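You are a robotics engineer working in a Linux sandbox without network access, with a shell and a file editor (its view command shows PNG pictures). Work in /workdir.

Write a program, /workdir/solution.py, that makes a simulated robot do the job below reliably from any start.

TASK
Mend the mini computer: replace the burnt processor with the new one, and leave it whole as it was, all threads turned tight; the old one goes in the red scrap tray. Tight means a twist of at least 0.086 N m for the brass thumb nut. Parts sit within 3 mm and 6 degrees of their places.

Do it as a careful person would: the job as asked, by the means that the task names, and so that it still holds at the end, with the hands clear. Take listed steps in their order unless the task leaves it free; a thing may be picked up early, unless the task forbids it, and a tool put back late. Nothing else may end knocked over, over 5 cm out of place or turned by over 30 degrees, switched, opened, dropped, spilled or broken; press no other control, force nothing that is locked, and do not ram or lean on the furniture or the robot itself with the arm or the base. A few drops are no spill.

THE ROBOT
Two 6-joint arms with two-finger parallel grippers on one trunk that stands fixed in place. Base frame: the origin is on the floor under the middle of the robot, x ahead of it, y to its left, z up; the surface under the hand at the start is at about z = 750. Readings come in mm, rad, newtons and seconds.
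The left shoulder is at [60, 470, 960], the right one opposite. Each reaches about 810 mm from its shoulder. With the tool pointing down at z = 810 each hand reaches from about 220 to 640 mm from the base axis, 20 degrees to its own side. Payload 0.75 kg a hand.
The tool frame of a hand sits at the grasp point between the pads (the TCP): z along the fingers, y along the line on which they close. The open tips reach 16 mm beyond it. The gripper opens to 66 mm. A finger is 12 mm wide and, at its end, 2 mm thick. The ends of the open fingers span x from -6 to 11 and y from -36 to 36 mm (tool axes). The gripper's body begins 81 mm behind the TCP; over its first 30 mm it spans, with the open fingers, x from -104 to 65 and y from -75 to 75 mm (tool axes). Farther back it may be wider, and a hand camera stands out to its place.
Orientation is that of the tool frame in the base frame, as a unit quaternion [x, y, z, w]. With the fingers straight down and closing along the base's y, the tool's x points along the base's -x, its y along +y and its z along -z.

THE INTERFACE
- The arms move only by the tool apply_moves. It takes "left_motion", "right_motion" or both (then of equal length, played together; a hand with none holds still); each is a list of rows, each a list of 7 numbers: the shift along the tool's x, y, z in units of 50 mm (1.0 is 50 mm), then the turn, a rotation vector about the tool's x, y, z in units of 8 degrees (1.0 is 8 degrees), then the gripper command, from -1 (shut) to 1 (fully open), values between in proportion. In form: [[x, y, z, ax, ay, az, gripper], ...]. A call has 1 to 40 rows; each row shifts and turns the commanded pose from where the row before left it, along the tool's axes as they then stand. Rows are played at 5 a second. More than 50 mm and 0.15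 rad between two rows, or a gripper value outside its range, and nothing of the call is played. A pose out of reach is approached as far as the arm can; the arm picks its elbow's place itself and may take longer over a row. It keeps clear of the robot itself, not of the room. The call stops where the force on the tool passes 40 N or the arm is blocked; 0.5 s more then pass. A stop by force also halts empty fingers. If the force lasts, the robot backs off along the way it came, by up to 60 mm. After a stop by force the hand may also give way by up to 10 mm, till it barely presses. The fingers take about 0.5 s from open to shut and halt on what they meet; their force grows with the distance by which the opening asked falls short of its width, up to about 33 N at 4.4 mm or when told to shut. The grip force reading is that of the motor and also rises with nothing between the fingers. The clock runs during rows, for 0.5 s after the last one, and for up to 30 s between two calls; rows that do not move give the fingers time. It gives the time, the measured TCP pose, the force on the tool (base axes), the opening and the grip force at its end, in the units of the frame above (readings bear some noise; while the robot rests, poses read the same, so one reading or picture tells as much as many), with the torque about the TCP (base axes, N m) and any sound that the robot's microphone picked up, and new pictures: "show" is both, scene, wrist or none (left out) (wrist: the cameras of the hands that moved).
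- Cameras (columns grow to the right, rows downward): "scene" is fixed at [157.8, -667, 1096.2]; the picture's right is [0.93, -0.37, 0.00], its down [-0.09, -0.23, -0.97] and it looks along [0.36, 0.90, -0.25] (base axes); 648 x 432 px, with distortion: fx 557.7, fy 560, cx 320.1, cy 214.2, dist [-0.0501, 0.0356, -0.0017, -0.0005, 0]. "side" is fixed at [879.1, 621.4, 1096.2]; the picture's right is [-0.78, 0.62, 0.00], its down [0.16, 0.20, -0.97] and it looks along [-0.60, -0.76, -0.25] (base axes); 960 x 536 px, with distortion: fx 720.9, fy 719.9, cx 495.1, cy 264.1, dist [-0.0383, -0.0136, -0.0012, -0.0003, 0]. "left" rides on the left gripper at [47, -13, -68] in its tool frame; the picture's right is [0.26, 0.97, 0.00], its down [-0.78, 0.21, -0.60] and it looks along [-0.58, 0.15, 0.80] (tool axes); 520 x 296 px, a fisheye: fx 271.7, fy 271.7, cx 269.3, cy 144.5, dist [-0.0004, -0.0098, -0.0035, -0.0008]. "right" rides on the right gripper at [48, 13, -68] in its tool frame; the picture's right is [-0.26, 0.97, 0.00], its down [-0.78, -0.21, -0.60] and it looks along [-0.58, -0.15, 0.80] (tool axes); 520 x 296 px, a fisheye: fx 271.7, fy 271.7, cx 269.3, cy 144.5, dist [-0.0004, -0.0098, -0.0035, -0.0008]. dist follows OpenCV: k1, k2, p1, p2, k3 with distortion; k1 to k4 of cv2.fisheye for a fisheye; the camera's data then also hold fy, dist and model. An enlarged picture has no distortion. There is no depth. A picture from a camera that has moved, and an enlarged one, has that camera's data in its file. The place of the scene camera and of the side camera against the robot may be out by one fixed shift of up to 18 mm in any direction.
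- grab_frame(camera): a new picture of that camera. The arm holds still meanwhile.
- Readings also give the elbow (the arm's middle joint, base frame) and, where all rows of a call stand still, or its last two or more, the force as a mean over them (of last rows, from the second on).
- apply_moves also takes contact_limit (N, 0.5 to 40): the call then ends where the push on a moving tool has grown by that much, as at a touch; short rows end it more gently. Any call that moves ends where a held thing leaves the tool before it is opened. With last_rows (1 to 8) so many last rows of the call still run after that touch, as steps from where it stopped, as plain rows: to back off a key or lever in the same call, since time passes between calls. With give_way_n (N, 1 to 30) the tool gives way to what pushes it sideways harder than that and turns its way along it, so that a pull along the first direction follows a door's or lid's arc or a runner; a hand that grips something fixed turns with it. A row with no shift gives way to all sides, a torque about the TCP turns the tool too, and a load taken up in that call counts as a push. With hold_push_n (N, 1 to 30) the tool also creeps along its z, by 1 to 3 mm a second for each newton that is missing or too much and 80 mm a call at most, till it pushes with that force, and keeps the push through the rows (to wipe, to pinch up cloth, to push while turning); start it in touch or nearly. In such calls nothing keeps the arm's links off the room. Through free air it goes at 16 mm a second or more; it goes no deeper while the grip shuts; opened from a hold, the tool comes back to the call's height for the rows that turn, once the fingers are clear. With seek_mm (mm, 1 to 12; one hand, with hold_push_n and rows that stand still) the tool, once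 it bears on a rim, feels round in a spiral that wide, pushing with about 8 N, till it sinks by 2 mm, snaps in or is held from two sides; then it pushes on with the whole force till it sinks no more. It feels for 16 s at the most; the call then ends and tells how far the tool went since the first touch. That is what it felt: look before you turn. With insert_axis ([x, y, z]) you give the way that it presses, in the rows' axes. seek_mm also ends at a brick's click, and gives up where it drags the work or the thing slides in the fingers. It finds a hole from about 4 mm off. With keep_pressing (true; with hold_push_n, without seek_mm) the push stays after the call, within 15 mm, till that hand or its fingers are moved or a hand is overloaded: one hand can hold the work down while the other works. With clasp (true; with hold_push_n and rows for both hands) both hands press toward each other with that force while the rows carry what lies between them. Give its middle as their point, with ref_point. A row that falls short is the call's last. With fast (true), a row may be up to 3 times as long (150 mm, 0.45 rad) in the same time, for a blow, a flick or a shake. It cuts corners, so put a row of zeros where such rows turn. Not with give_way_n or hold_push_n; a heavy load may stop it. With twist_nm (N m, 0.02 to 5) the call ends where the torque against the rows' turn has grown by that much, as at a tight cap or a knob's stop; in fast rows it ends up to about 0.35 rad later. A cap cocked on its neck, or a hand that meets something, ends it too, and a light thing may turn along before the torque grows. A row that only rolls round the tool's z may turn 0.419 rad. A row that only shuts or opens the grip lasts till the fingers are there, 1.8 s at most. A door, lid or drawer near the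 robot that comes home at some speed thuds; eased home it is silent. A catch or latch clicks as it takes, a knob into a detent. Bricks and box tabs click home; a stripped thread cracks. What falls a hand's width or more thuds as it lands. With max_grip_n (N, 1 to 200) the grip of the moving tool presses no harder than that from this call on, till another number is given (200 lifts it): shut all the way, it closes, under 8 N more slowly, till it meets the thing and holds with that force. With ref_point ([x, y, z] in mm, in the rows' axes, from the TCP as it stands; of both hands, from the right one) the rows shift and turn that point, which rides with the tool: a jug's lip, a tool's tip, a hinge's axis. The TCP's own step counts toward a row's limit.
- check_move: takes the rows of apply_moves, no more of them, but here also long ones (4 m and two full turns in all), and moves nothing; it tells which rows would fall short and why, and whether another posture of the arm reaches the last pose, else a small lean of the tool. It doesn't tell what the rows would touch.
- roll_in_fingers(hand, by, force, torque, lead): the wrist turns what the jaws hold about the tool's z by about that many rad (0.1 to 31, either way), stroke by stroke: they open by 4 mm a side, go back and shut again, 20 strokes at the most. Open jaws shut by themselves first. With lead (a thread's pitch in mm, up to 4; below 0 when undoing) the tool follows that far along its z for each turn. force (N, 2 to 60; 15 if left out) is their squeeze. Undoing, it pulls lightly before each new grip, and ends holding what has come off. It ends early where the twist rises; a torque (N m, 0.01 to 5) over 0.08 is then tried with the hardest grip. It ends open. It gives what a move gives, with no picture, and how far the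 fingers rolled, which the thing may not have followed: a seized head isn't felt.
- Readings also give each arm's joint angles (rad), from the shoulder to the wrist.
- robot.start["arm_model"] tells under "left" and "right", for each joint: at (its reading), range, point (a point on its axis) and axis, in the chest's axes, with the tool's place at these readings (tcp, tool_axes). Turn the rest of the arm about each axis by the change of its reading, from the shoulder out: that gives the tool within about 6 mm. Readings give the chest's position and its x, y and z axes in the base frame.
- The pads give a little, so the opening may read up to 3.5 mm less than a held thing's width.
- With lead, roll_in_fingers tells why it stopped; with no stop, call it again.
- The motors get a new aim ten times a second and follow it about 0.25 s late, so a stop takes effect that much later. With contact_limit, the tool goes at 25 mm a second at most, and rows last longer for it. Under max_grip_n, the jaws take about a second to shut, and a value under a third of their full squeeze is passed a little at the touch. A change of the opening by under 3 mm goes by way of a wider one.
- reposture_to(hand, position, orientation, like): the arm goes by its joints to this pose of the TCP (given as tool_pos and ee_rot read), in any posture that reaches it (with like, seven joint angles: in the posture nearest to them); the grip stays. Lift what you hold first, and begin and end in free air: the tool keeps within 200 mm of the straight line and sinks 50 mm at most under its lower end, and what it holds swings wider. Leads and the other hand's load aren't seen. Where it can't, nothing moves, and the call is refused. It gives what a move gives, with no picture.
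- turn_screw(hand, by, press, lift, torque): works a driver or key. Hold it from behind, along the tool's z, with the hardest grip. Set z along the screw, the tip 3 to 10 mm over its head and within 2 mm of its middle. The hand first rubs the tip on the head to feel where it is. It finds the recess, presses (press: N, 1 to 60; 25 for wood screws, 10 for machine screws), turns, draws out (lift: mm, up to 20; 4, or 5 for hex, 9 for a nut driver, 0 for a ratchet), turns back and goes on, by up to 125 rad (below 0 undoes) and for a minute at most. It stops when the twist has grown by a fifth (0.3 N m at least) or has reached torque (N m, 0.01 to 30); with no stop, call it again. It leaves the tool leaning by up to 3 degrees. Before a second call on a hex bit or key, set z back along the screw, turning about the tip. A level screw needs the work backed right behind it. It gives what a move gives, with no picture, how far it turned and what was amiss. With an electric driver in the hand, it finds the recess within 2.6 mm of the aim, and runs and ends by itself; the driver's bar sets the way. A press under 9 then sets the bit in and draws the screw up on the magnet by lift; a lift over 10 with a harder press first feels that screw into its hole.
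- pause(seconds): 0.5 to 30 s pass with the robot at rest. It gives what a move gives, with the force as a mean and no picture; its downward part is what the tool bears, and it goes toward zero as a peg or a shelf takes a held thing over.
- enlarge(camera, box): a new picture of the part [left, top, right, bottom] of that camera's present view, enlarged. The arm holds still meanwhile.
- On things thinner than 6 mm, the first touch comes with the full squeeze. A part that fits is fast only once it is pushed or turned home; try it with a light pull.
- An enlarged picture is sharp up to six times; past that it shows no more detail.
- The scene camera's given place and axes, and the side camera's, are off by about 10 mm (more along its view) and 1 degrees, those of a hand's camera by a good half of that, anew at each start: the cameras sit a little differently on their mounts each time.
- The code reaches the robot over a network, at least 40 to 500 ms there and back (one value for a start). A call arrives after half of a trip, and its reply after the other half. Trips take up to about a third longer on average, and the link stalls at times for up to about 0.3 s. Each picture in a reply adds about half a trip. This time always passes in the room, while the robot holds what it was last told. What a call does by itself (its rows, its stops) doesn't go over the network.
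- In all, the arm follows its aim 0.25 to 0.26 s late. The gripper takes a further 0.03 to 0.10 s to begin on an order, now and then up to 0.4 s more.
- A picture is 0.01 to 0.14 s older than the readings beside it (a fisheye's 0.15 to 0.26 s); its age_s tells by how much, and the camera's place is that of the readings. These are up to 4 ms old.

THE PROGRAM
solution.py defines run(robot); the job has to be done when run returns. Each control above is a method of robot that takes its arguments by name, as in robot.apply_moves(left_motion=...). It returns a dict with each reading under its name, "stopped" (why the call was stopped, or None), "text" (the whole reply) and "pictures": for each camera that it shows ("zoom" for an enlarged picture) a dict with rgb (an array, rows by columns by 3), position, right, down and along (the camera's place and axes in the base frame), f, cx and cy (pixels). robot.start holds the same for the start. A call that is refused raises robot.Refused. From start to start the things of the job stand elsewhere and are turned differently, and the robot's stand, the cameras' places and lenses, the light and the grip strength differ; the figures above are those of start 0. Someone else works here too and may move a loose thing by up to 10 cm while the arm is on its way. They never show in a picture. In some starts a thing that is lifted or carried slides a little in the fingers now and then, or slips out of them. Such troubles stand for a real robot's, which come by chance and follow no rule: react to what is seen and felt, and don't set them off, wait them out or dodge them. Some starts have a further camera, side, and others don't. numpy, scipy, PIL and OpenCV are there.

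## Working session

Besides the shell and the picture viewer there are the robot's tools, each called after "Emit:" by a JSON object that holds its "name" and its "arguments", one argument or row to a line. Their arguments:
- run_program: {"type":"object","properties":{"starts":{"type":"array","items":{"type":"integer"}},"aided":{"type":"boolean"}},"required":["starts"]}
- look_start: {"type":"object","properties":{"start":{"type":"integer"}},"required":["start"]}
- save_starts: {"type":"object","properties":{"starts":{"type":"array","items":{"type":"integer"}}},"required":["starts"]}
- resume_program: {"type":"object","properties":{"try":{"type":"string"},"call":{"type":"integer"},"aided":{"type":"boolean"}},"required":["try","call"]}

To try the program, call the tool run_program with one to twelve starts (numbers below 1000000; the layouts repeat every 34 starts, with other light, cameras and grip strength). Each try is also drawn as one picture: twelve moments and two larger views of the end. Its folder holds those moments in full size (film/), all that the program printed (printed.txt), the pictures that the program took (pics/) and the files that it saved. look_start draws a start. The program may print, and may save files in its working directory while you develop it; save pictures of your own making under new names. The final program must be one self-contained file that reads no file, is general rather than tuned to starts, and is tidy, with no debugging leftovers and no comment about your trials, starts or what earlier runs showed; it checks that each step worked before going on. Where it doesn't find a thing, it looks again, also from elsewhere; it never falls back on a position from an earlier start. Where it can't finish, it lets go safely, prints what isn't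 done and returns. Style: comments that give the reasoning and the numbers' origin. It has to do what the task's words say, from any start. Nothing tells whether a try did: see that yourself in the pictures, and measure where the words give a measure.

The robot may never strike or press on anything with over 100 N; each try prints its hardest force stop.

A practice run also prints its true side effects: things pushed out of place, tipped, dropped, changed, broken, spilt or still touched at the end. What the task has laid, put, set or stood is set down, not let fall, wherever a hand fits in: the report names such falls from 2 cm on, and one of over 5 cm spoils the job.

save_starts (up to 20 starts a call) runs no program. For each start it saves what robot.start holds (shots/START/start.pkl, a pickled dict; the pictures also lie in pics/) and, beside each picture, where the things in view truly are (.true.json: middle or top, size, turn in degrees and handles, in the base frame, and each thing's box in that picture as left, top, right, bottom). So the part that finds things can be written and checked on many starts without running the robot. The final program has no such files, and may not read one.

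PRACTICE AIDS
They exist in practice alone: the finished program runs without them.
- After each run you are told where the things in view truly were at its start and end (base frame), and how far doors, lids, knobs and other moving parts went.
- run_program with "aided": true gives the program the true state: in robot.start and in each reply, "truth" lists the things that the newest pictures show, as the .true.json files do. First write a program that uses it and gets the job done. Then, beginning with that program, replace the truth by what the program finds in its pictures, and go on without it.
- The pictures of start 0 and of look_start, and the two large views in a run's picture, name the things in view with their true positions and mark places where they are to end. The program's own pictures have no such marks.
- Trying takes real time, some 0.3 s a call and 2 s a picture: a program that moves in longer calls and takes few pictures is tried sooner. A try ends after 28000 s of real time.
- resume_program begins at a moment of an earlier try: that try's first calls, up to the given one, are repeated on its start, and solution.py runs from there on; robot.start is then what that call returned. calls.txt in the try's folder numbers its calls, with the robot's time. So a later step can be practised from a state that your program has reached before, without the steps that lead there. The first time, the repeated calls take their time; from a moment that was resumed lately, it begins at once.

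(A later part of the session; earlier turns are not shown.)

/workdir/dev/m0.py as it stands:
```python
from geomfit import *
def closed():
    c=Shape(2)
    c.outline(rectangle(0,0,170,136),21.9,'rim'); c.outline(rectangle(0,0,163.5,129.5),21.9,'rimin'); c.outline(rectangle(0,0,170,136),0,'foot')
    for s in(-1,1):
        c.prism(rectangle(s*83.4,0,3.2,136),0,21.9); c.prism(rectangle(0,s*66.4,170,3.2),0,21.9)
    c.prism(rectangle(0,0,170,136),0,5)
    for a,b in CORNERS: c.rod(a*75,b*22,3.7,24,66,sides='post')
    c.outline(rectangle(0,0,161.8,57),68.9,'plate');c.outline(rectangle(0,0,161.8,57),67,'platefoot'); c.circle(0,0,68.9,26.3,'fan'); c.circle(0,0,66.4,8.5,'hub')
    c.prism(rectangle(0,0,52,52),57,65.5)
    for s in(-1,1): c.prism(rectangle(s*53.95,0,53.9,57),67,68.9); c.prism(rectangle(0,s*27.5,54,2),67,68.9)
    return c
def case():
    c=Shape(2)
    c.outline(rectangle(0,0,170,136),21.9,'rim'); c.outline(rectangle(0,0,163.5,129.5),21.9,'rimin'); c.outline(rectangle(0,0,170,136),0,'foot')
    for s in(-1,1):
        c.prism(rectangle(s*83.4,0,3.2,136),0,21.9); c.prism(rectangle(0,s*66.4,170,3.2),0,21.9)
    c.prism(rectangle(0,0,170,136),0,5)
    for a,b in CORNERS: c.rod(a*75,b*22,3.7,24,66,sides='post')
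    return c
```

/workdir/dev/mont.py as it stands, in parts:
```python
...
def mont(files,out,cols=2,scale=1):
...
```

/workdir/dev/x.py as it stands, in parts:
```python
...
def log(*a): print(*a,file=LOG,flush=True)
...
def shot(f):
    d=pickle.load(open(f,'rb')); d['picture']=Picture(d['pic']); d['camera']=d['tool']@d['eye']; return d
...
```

View /tmp/m.png

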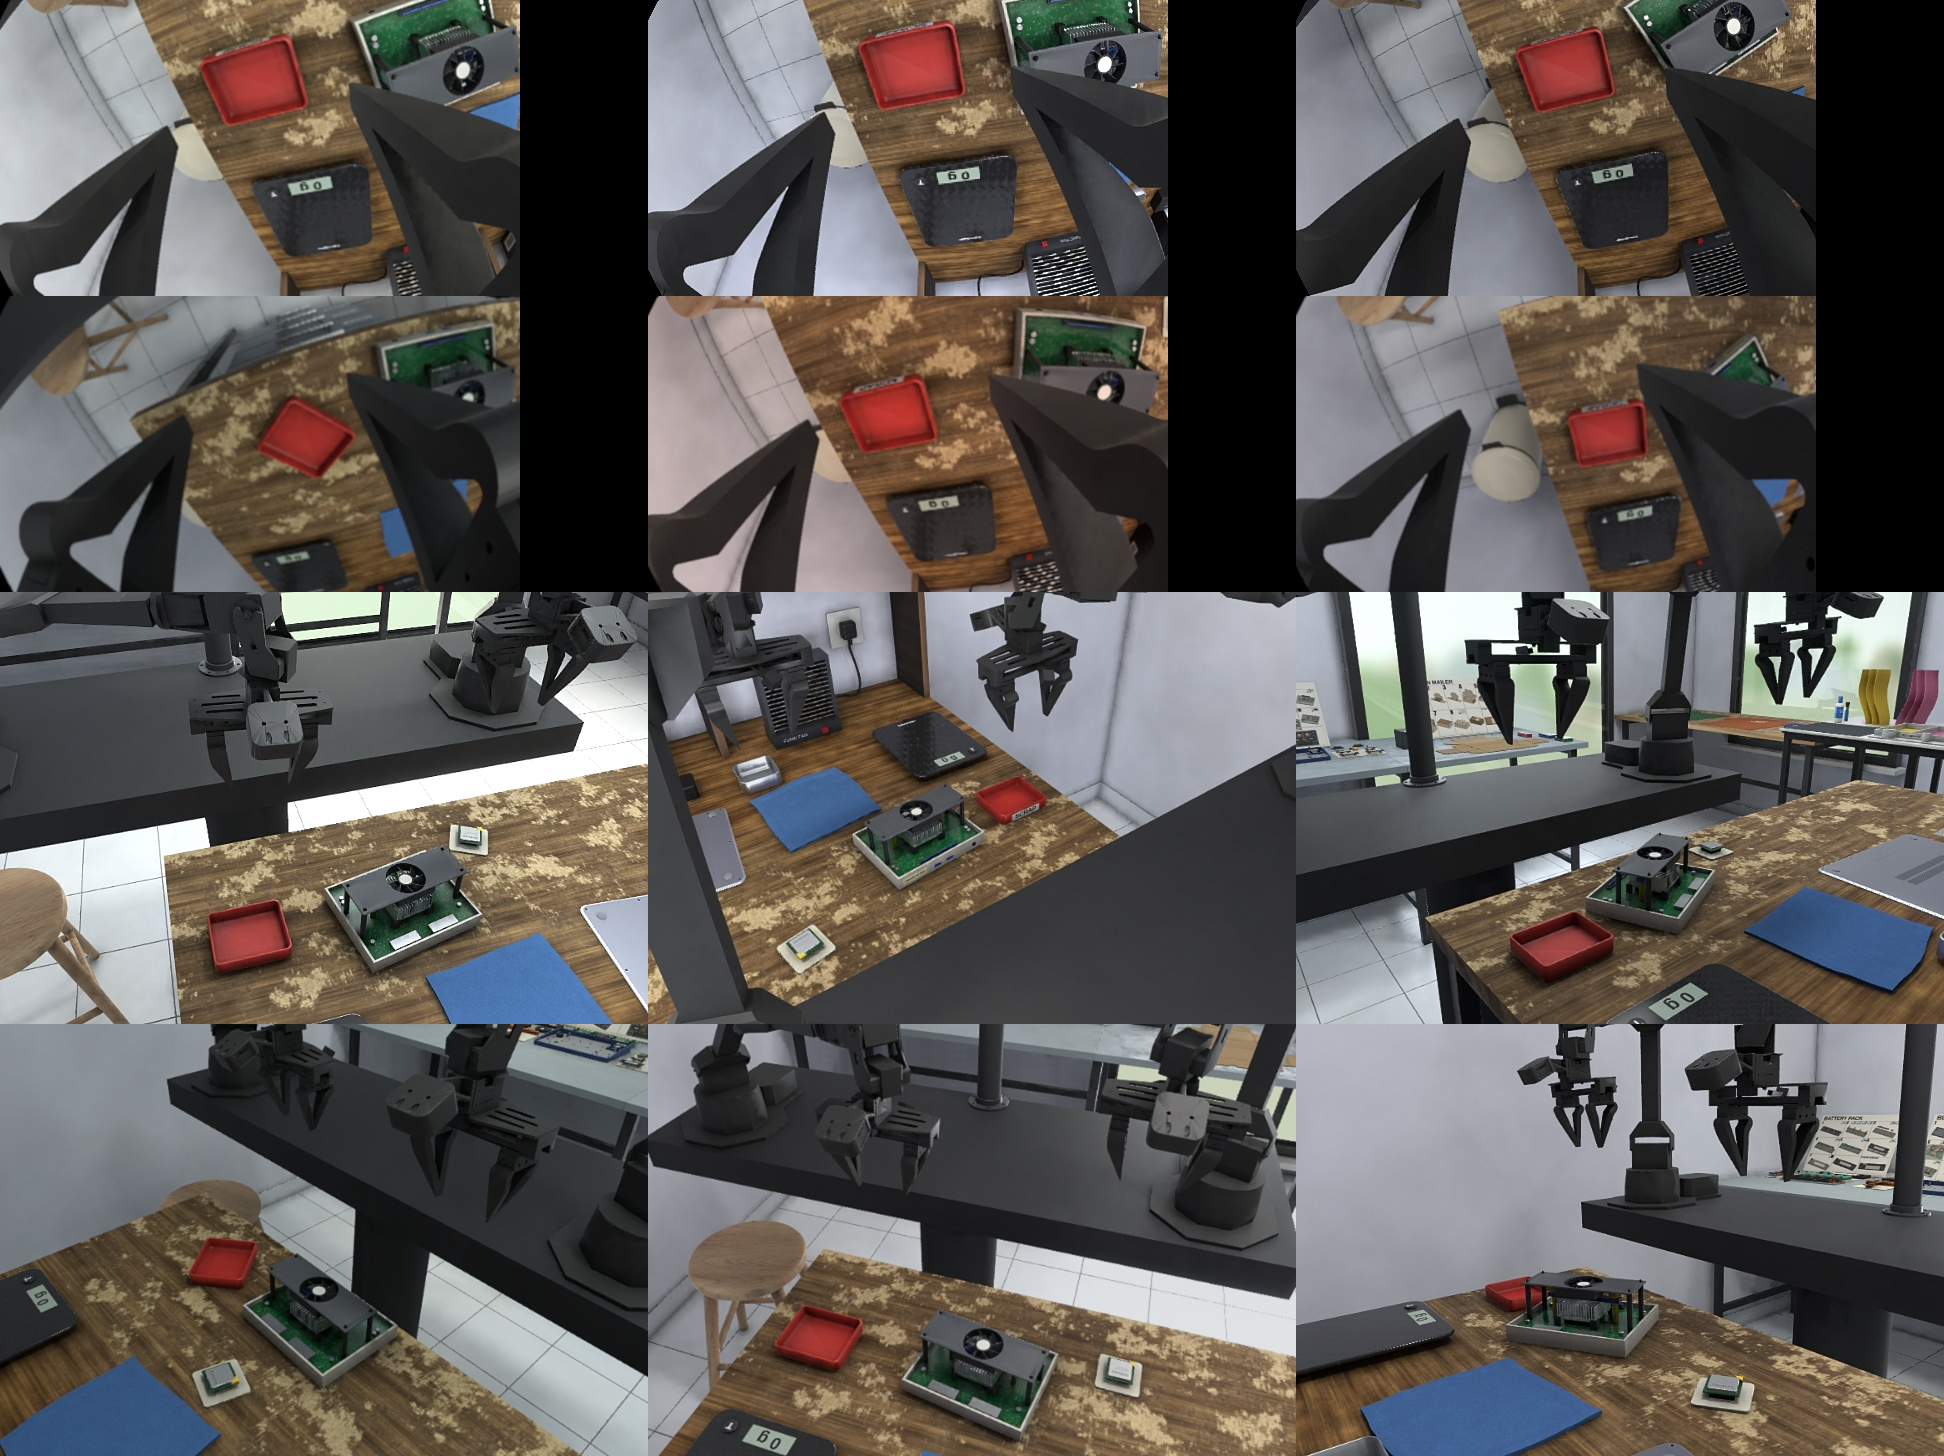

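```bash
cd /workdir; grep -l calibrate runs/*/solution.py; cat runs/009_start13/solution.py | head -60; grep -n "offsets\|look" runs/009_start13/log.txt | head -20; cat runs/018_start13/solution.py; cat runs/019_start13/solution.py
```

```text
runs/009_start13/solution.py
import sys; sys.path.insert(0,'/workdir/dev')
from x import *
def run(robot):
    robot=Rec(robot)
    L,R=Arm(robot,'left'),Arm(robot,'right')
    T={t['name']:t for t in robot.start['truth']}; t=T['opened mini computer']
    C=flat(*t['centre'][:2],750,t['yaw']*DEG)
    R.move(pointing_down([330,-330,1000]))
    L.grip(50); pic=zoom(L,box=[120,10,420,296],tag='fingers')
    f=locate([View(pic,L.eye)],fingers(50),np.eye(4),spread([6,6,11],.6,L.eye)); L.eye=inv(f.T)@L.eye; log('eye',f.score,gap_between(L.told_eye,L.eye))
    L.grip(66); sh=closed(); views=[]; cov=spread([15,15,8],[2,2,4])
    for k,(off,yaw) in enumerate([((-70,40,960),-30),((-40,-30,900),20),((20,90,920),-100),((-120,90,880),-45),((0,0,880),-87)]):
        g=pointing_down(np.r_[C[:2,3]+off[:2],off[2]],yaw*DEG); L.move(g); state(L,'view',g)
        f,_=look(L,sh,C,cov,apply(C,[0,0,40]),130); views.append((L.q,inv(L.tool)@f.T)); C=calibrate(L,views); cov=spread([8,8,5],[1.5,1.5,2])
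    yaw=yaw_of(C)
    for z in (110,90):
      for i in range(4):
        g=C@pointing_down([0,0,z]); L.move(g,speed=60); state(L,'hover',g)
        f,_=look(L,sh,C,spread(2,.7),apply(C,[20,0,60]),140); C=flat(*f.T[:3,3],yaw_of(f.T)); log('   rel',(inv(f.T)@L.tool)[:3,3],gap_between(f.T@pointing_down([0,0,z]),L.tool)[3:]/DEG)
    save(robot,L=L,R=R,C=C)
    g=C@pointing_down([0,0,77]); L.move(g,speed=30); state(L,'down',g)
    L.grip(0); state(L,'shut'); zoom(L,apply(C,[20,0,60]),140,tag='held')
    for z in (83,95,120):
        g=C@pointing_down([0,0,z]); L.move(g,speed=20); state(L,'up',g); zoom(L,apply(C,[20,0,60]),140,tag='held')
    save(robot,L=L,R=R,C=C)
    log(L.lag*1e3)
3:6 look z 0.88 933 [-15.77   5.     0.51] [0.14 2.6  0.73] tilt 2.60
4:offsets [-0.    0.48 -0.34  1.59 -2.22 -0.01] rms 0.0341687131917486 [379.84  98.41 750.17  -1.5 ]
6:8 look z 0.83 767 [ 0.49 -0.99  0.03] [ 0.16 -0.19  0.07] tilt 0.25
7:offsets [-0.    0.34 -0.14  1.63 -2.15 -1.  ] rms 0.21935083346589193 [378.34  98.28 750.2   -1.51]
9:10 look z 0.91 948 [ 0.51  0.05 -0.31] [ 0.07  0.18 -0.07] tilt 0.20
10:offsets [ 0.    0.59 -0.53  1.69 -2.03 -1.35] rms 0.25699057753128907 [378.91  96.53 750.23  -1.52]
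12:12 look z 0.82 1078 [-0.68  0.16 -0.51] [-0.05  0.04  0.04] tilt 0.07
13:offsets [-0.    0.71 -0.72  1.68 -1.98 -1.46] rms 0.2390262775778077 [379.35  96.01 750.17  -1.52]
15:14 look z 0.94 507 [-0.27  0.09 -0.28] [0.02 0.22 0.06] tilt 0.22
16:offsets [ 0.    0.68 -0.69  1.71 -2.01 -1.51] rms 0.25972347027775916 [379.25  95.9  750.19  -1.52]
18:16 look z 0.93 488 [-0.17 -0.55 -0.78] [-0.04  0.2   0.06] tilt 0.20
21:18 look z 0.89 475 [-0.24  0.33  0.56] [-0.01  0.2   0.05] tilt 0.20
24:20 look z 0.93 488 [ 0.26  0.11 -0.17] [0.02 0.14 0.06] tilt 0.15
27:22 look z 0.93 486 [0.11 0.27 0.38] [ 0.06  0.12 -0.08] tilt 0.13
30:24 look z 0.89 431 [-0.42 -0.86 -0.79] [-0.05  0.25  0.06] tilt 0.26
33:26 look z 0.90 433 [0.14 0.77 0.35] [ 0.04  0.16 -0.02] tilt 0.16
36:28 look z 0.89 434 [ 0.58 -0.45  0.14] [ 0.06  0.16 -0.14] tilt 0.17
39:30 look z 0.90 433 [-0.48  0.22  0.09] [0.04 0.14 0.18] tilt 0.14
import sys; sys.path.insert(0,'/workdir/dev')
from x import *
def run(robot):
    robot=Rec(robot); J=job(robot,'/workdir/runs/016_start13/job_267.pkl'); robot.n=291; L=J.left; C=J.computer; old=J.old
    L.take(robot.start); L.lose_aim(); old.local=old.seat; L.opening=0
    for c in (J.old,J.new): c.width,c.tips,c.opening=37.4,0,42
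    L.move(raised(L.T,30))
    J.take(L,old); log(J.rel(old))
    for h in (5,15):
        g=raised(L.T,h); L.move(g,speed=20); state(L,'up',g); J.see(L,C,old); log(J.rel(old),tr(robot,'proc','mini'))
    J.keep()
    J.set_down(L,old,flat(315,232,748.5,-45*DEG))
    old.seat,J.new.seat=None,old.seat; J.new.tips=-1.5
    J.take(L,J.new); J.keep()
    J.travel(L,J.carrying(L,J.new,raised(C.T@J.new.seat,20))); J.see(L,C,J.new)
    J.line_up(L,J.new,6,.7); J.keep()
    for h in (2,-3):
        g=J.carrying(L,J.new,raised(C.T@J.new.seat,h)); L.move(g,speed=15,touching=True); state(L,'down',g); J.see(L,C,J.new); log(J.rel(J.new))
    J.let_go(L,J.new,C); log(J.rel(J.new),tr(robot,'proc','mini')); J.keep()
import sys; sys.path.insert(0,'/workdir/dev')
from x import *
def ins(J,L,p,clear,rest=0,n=2):
    C=J.computer; robot=J.robot
    J.travel(L,J.carrying(L,p,raised(C.T@p.seat,clear+12))); J.see(L,C,p)
    J.line_up(L,p,clear+3,1.2); J.keep()
    for h in (clear-2,(clear+rest)/2,rest-3):
        g=J.carrying(L,p,raised(C.T@p.seat,h)); L.move(g,speed=15,touching=True); state(L,'down',g); J.see(L,C,p); log(J.rel(p))
def run(robot):
    robot=Rec(robot); J=job(robot,'/workdir/runs/018_start13/job_354.pkl'); L=J.left; C=J.computer; L.take(robot.start)
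    for p,clear in((J.sink,7),(J.bar,18.5)):
        J.take(L,p); ins(J,L,p,clear); J.let_go(L,p,C); log(J.rel(p),tr(robot,'sink','bar','mini'))
    p=J.nuts[0]; J.take(L,p); ins(J,L,p,12.5,4.2); J.keep()
```

```bash
cd /workdir; cat > /tmp/c2.py <<'E'
import sys; sys.path.insert(0,'/workdir/dev')
from x import *
fs=['runs/015_start13/218_barparked.pkl','runs/015_start13/241_sinkparked.pkl','runs/015_start13/256_new.pkl','runs/015_start13/245_socket.pkl']+sorted(glob.glob('runs/014_start13/*parked*.pkl'))+sorted(glob.glob('runs/010_start13/*parked*.pkl'))
print(fs)
ims=[]
for f in fs:
    p=shot(f)['picture']; lg=np.log(cv2.GaussianBlur(p.tone,(0,0),1.5)+6); a=lg[...,0]-lg[...,1]; b=lg[...,2]-lg[...,1]
    im=cv2.resize(p.rgb,(520,520)); ims.append(im)
pickle.dump(fs,open('/tmp/fs.pkl','wb'))
mont(ims,'/tmp/m.png',4)
E
python /tmp/c2.py
```

```text
['runs/015_start13/218_barparked.pkl', 'runs/015_start13/241_sinkparked.pkl', 'runs/015_start13/256_new.pkl', 'runs/015_start13/245_socket.pkl', 'runs/014_start13/137_nutparked.pkl', 'runs/014_start13/193_nutparked.pkl', 'runs/010_start13/048_parked.pkl', 'runs/010_start13/050_parked.pkl']
```

View /tmp/m.png

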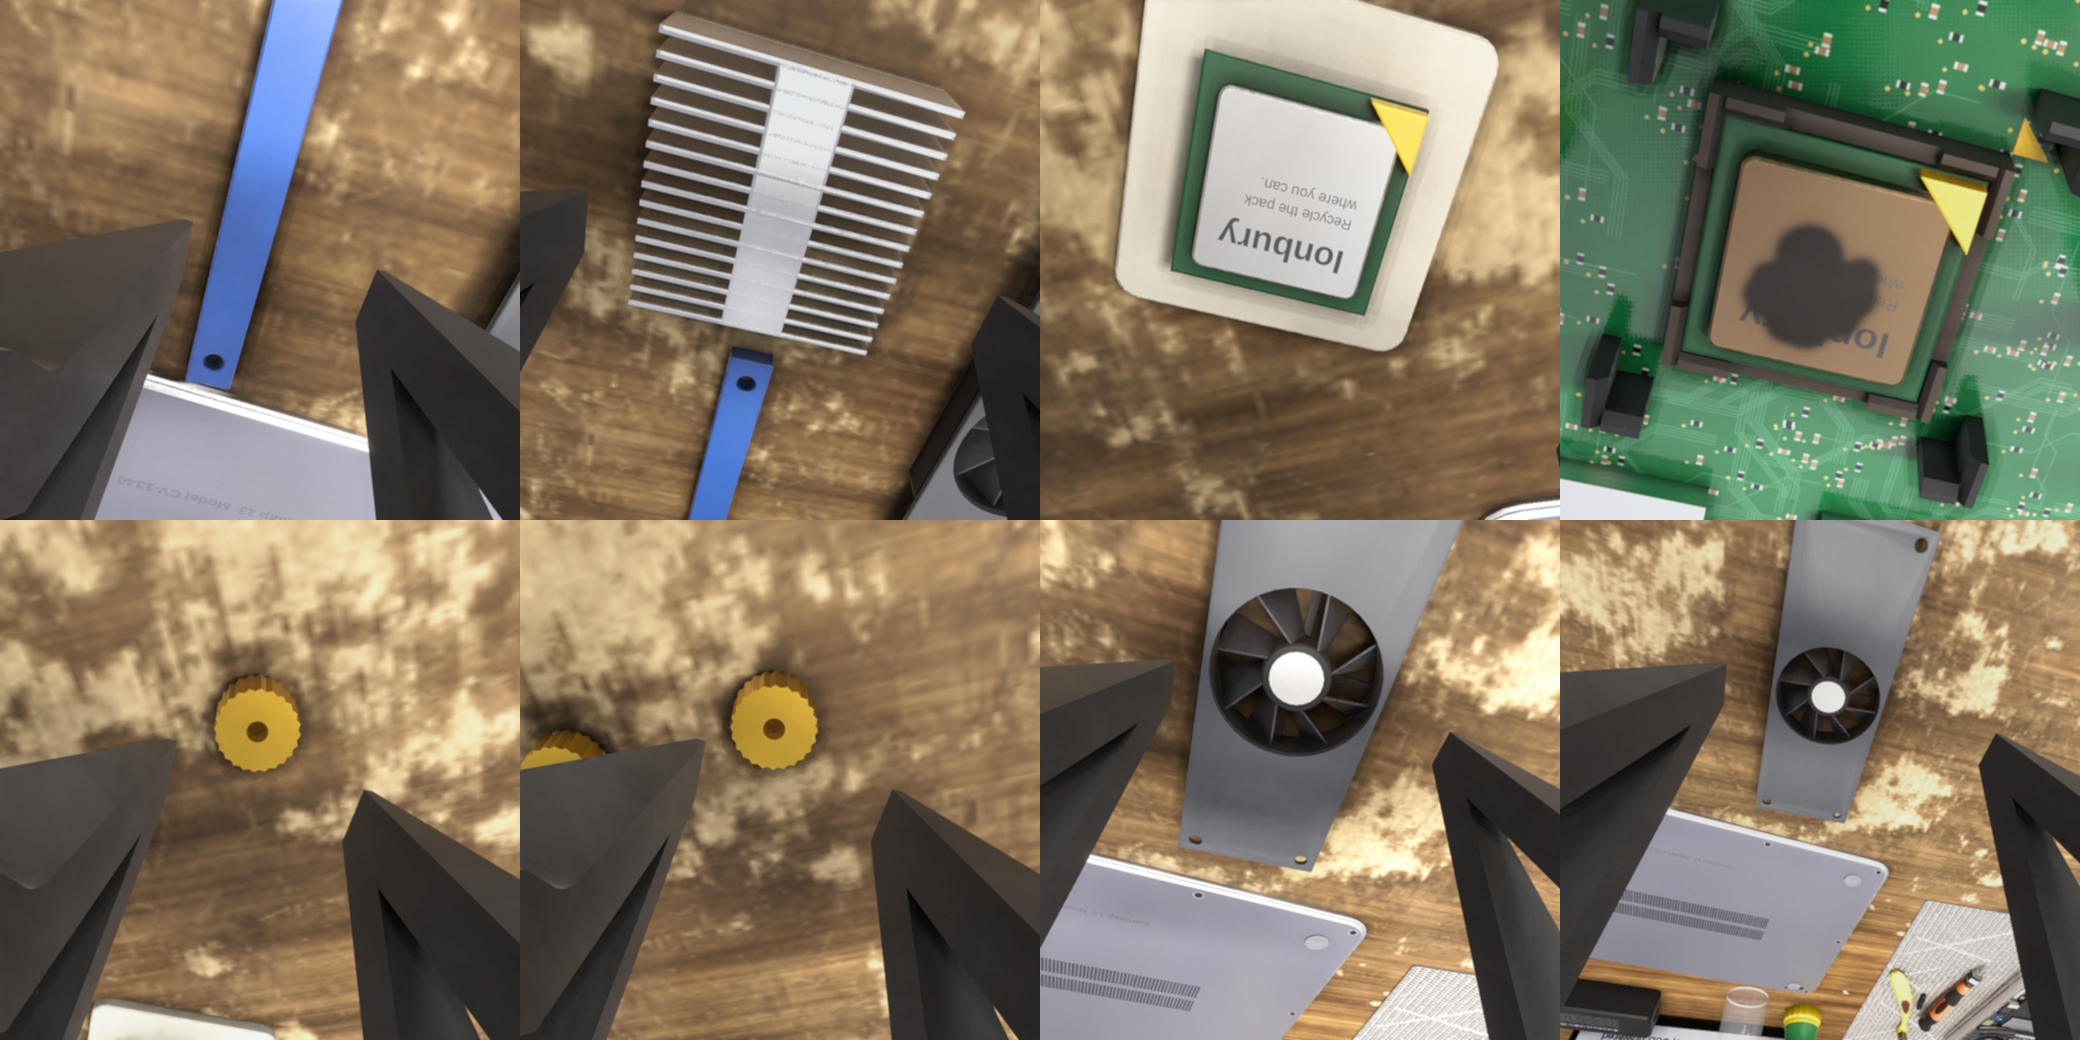

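```bash
cd /workdir; cat > /tmp/c3.py <<'E'
import cv2,numpy as np
np.set_printoptions(precision=2,suppress=True)
im=cv2.imread('/tmp/m.png')[...,::-1].astype(np.float32)
for n,(x,y) in dict(bar=(280,100),bar2=(230,300),spine=(800,150),sinkside=(900,70),lid=(1290,160),rest=(1160,150),rest2=(1450,100),sub=(1200,160),mark=(1405,120),mark2=(1965,200),copper=(1780,200),blotch=(1810,290),pcb=(1850,40),pcb2=(1750,450),pcb3=(2040,320),nut=(235,730),nutside=(260,683),plate=(1300,550),plate2=(1270,800),fan=(1240,650),hub=(1295,678),wood=(100,100),wood2=(1250,450),beige=(250,560),beige2=(2000,700),beige3=(1450,670),darkwood=(1300,400),laptop=(1150,920),finger=(100,260),finger2=(450,450),finger3=(60,950)).items():
    c=im[y-3:y+4,x-3:x+4].mean((0,1)); l=np.log(c+6); print('%8s'%n,c.round(),'%.2f %.2f'%(l[0]-l[1],l[2]-l[1]))
E
python /tmp/c3.py
```

```text
     bar [121. 163. 251.] -0.29 0.42
    bar2 [ 76. 110. 190.] -0.35 0.53
   spine [230. 232. 234.] -0.01 0.01
sinkside [103.  82.  60.] 0.21 -0.28
     lid [213. 210. 206.] 0.02 -0.02
    rest [218. 209. 190.] 0.04 -0.10
   rest2 [241. 234. 216.] 0.03 -0.08
     sub [59. 85. 64.] -0.33 -0.27
    mark [252. 232. 109.] 0.08 -0.73
   mark2 [234. 231. 134.] 0.01 -0.53
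  copper [141. 115.  89.] 0.20 -0.24
  blotch [66. 61. 59.] 0.07 -0.03
     pcb [ 36. 117.  66.] -1.06 -0.54
    pcb2 [117. 179. 138.] -0.41 -0.26
    pcb3 [106. 133. 116.] -0.21 -0.13
     nut [188. 150.  52.] 0.22 -0.99
 nutside [126.  87.  36.] 0.35 -0.80
   plate [165. 164. 166.] 0.00 0.01
  plate2 [92. 93. 99.] -0.02 0.05
     fan [73. 70. 71.] 0.03 0.01
     hub [246. 244. 238.] 0.01 -0.02
    wood [185. 151. 109.] 0.20 -0.31
   wood2 [89. 69. 50.] 0.23 -0.30
   beige [227. 199. 151.] 0.13 -0.27
  beige2 [178. 143. 101.] 0.21 -0.34
  beige3 [252. 235. 185.] 0.07 -0.23
darkwood [85. 64. 44.] 0.27 -0.34
  laptop [154. 153. 166.] 0.01 0.08
  finger [80. 72. 64.] 0.10 -0.10
 finger2 [51. 50. 49.] 0.02 -0.01
 finger3 [55. 51. 48.] 0.07 -0.05
```

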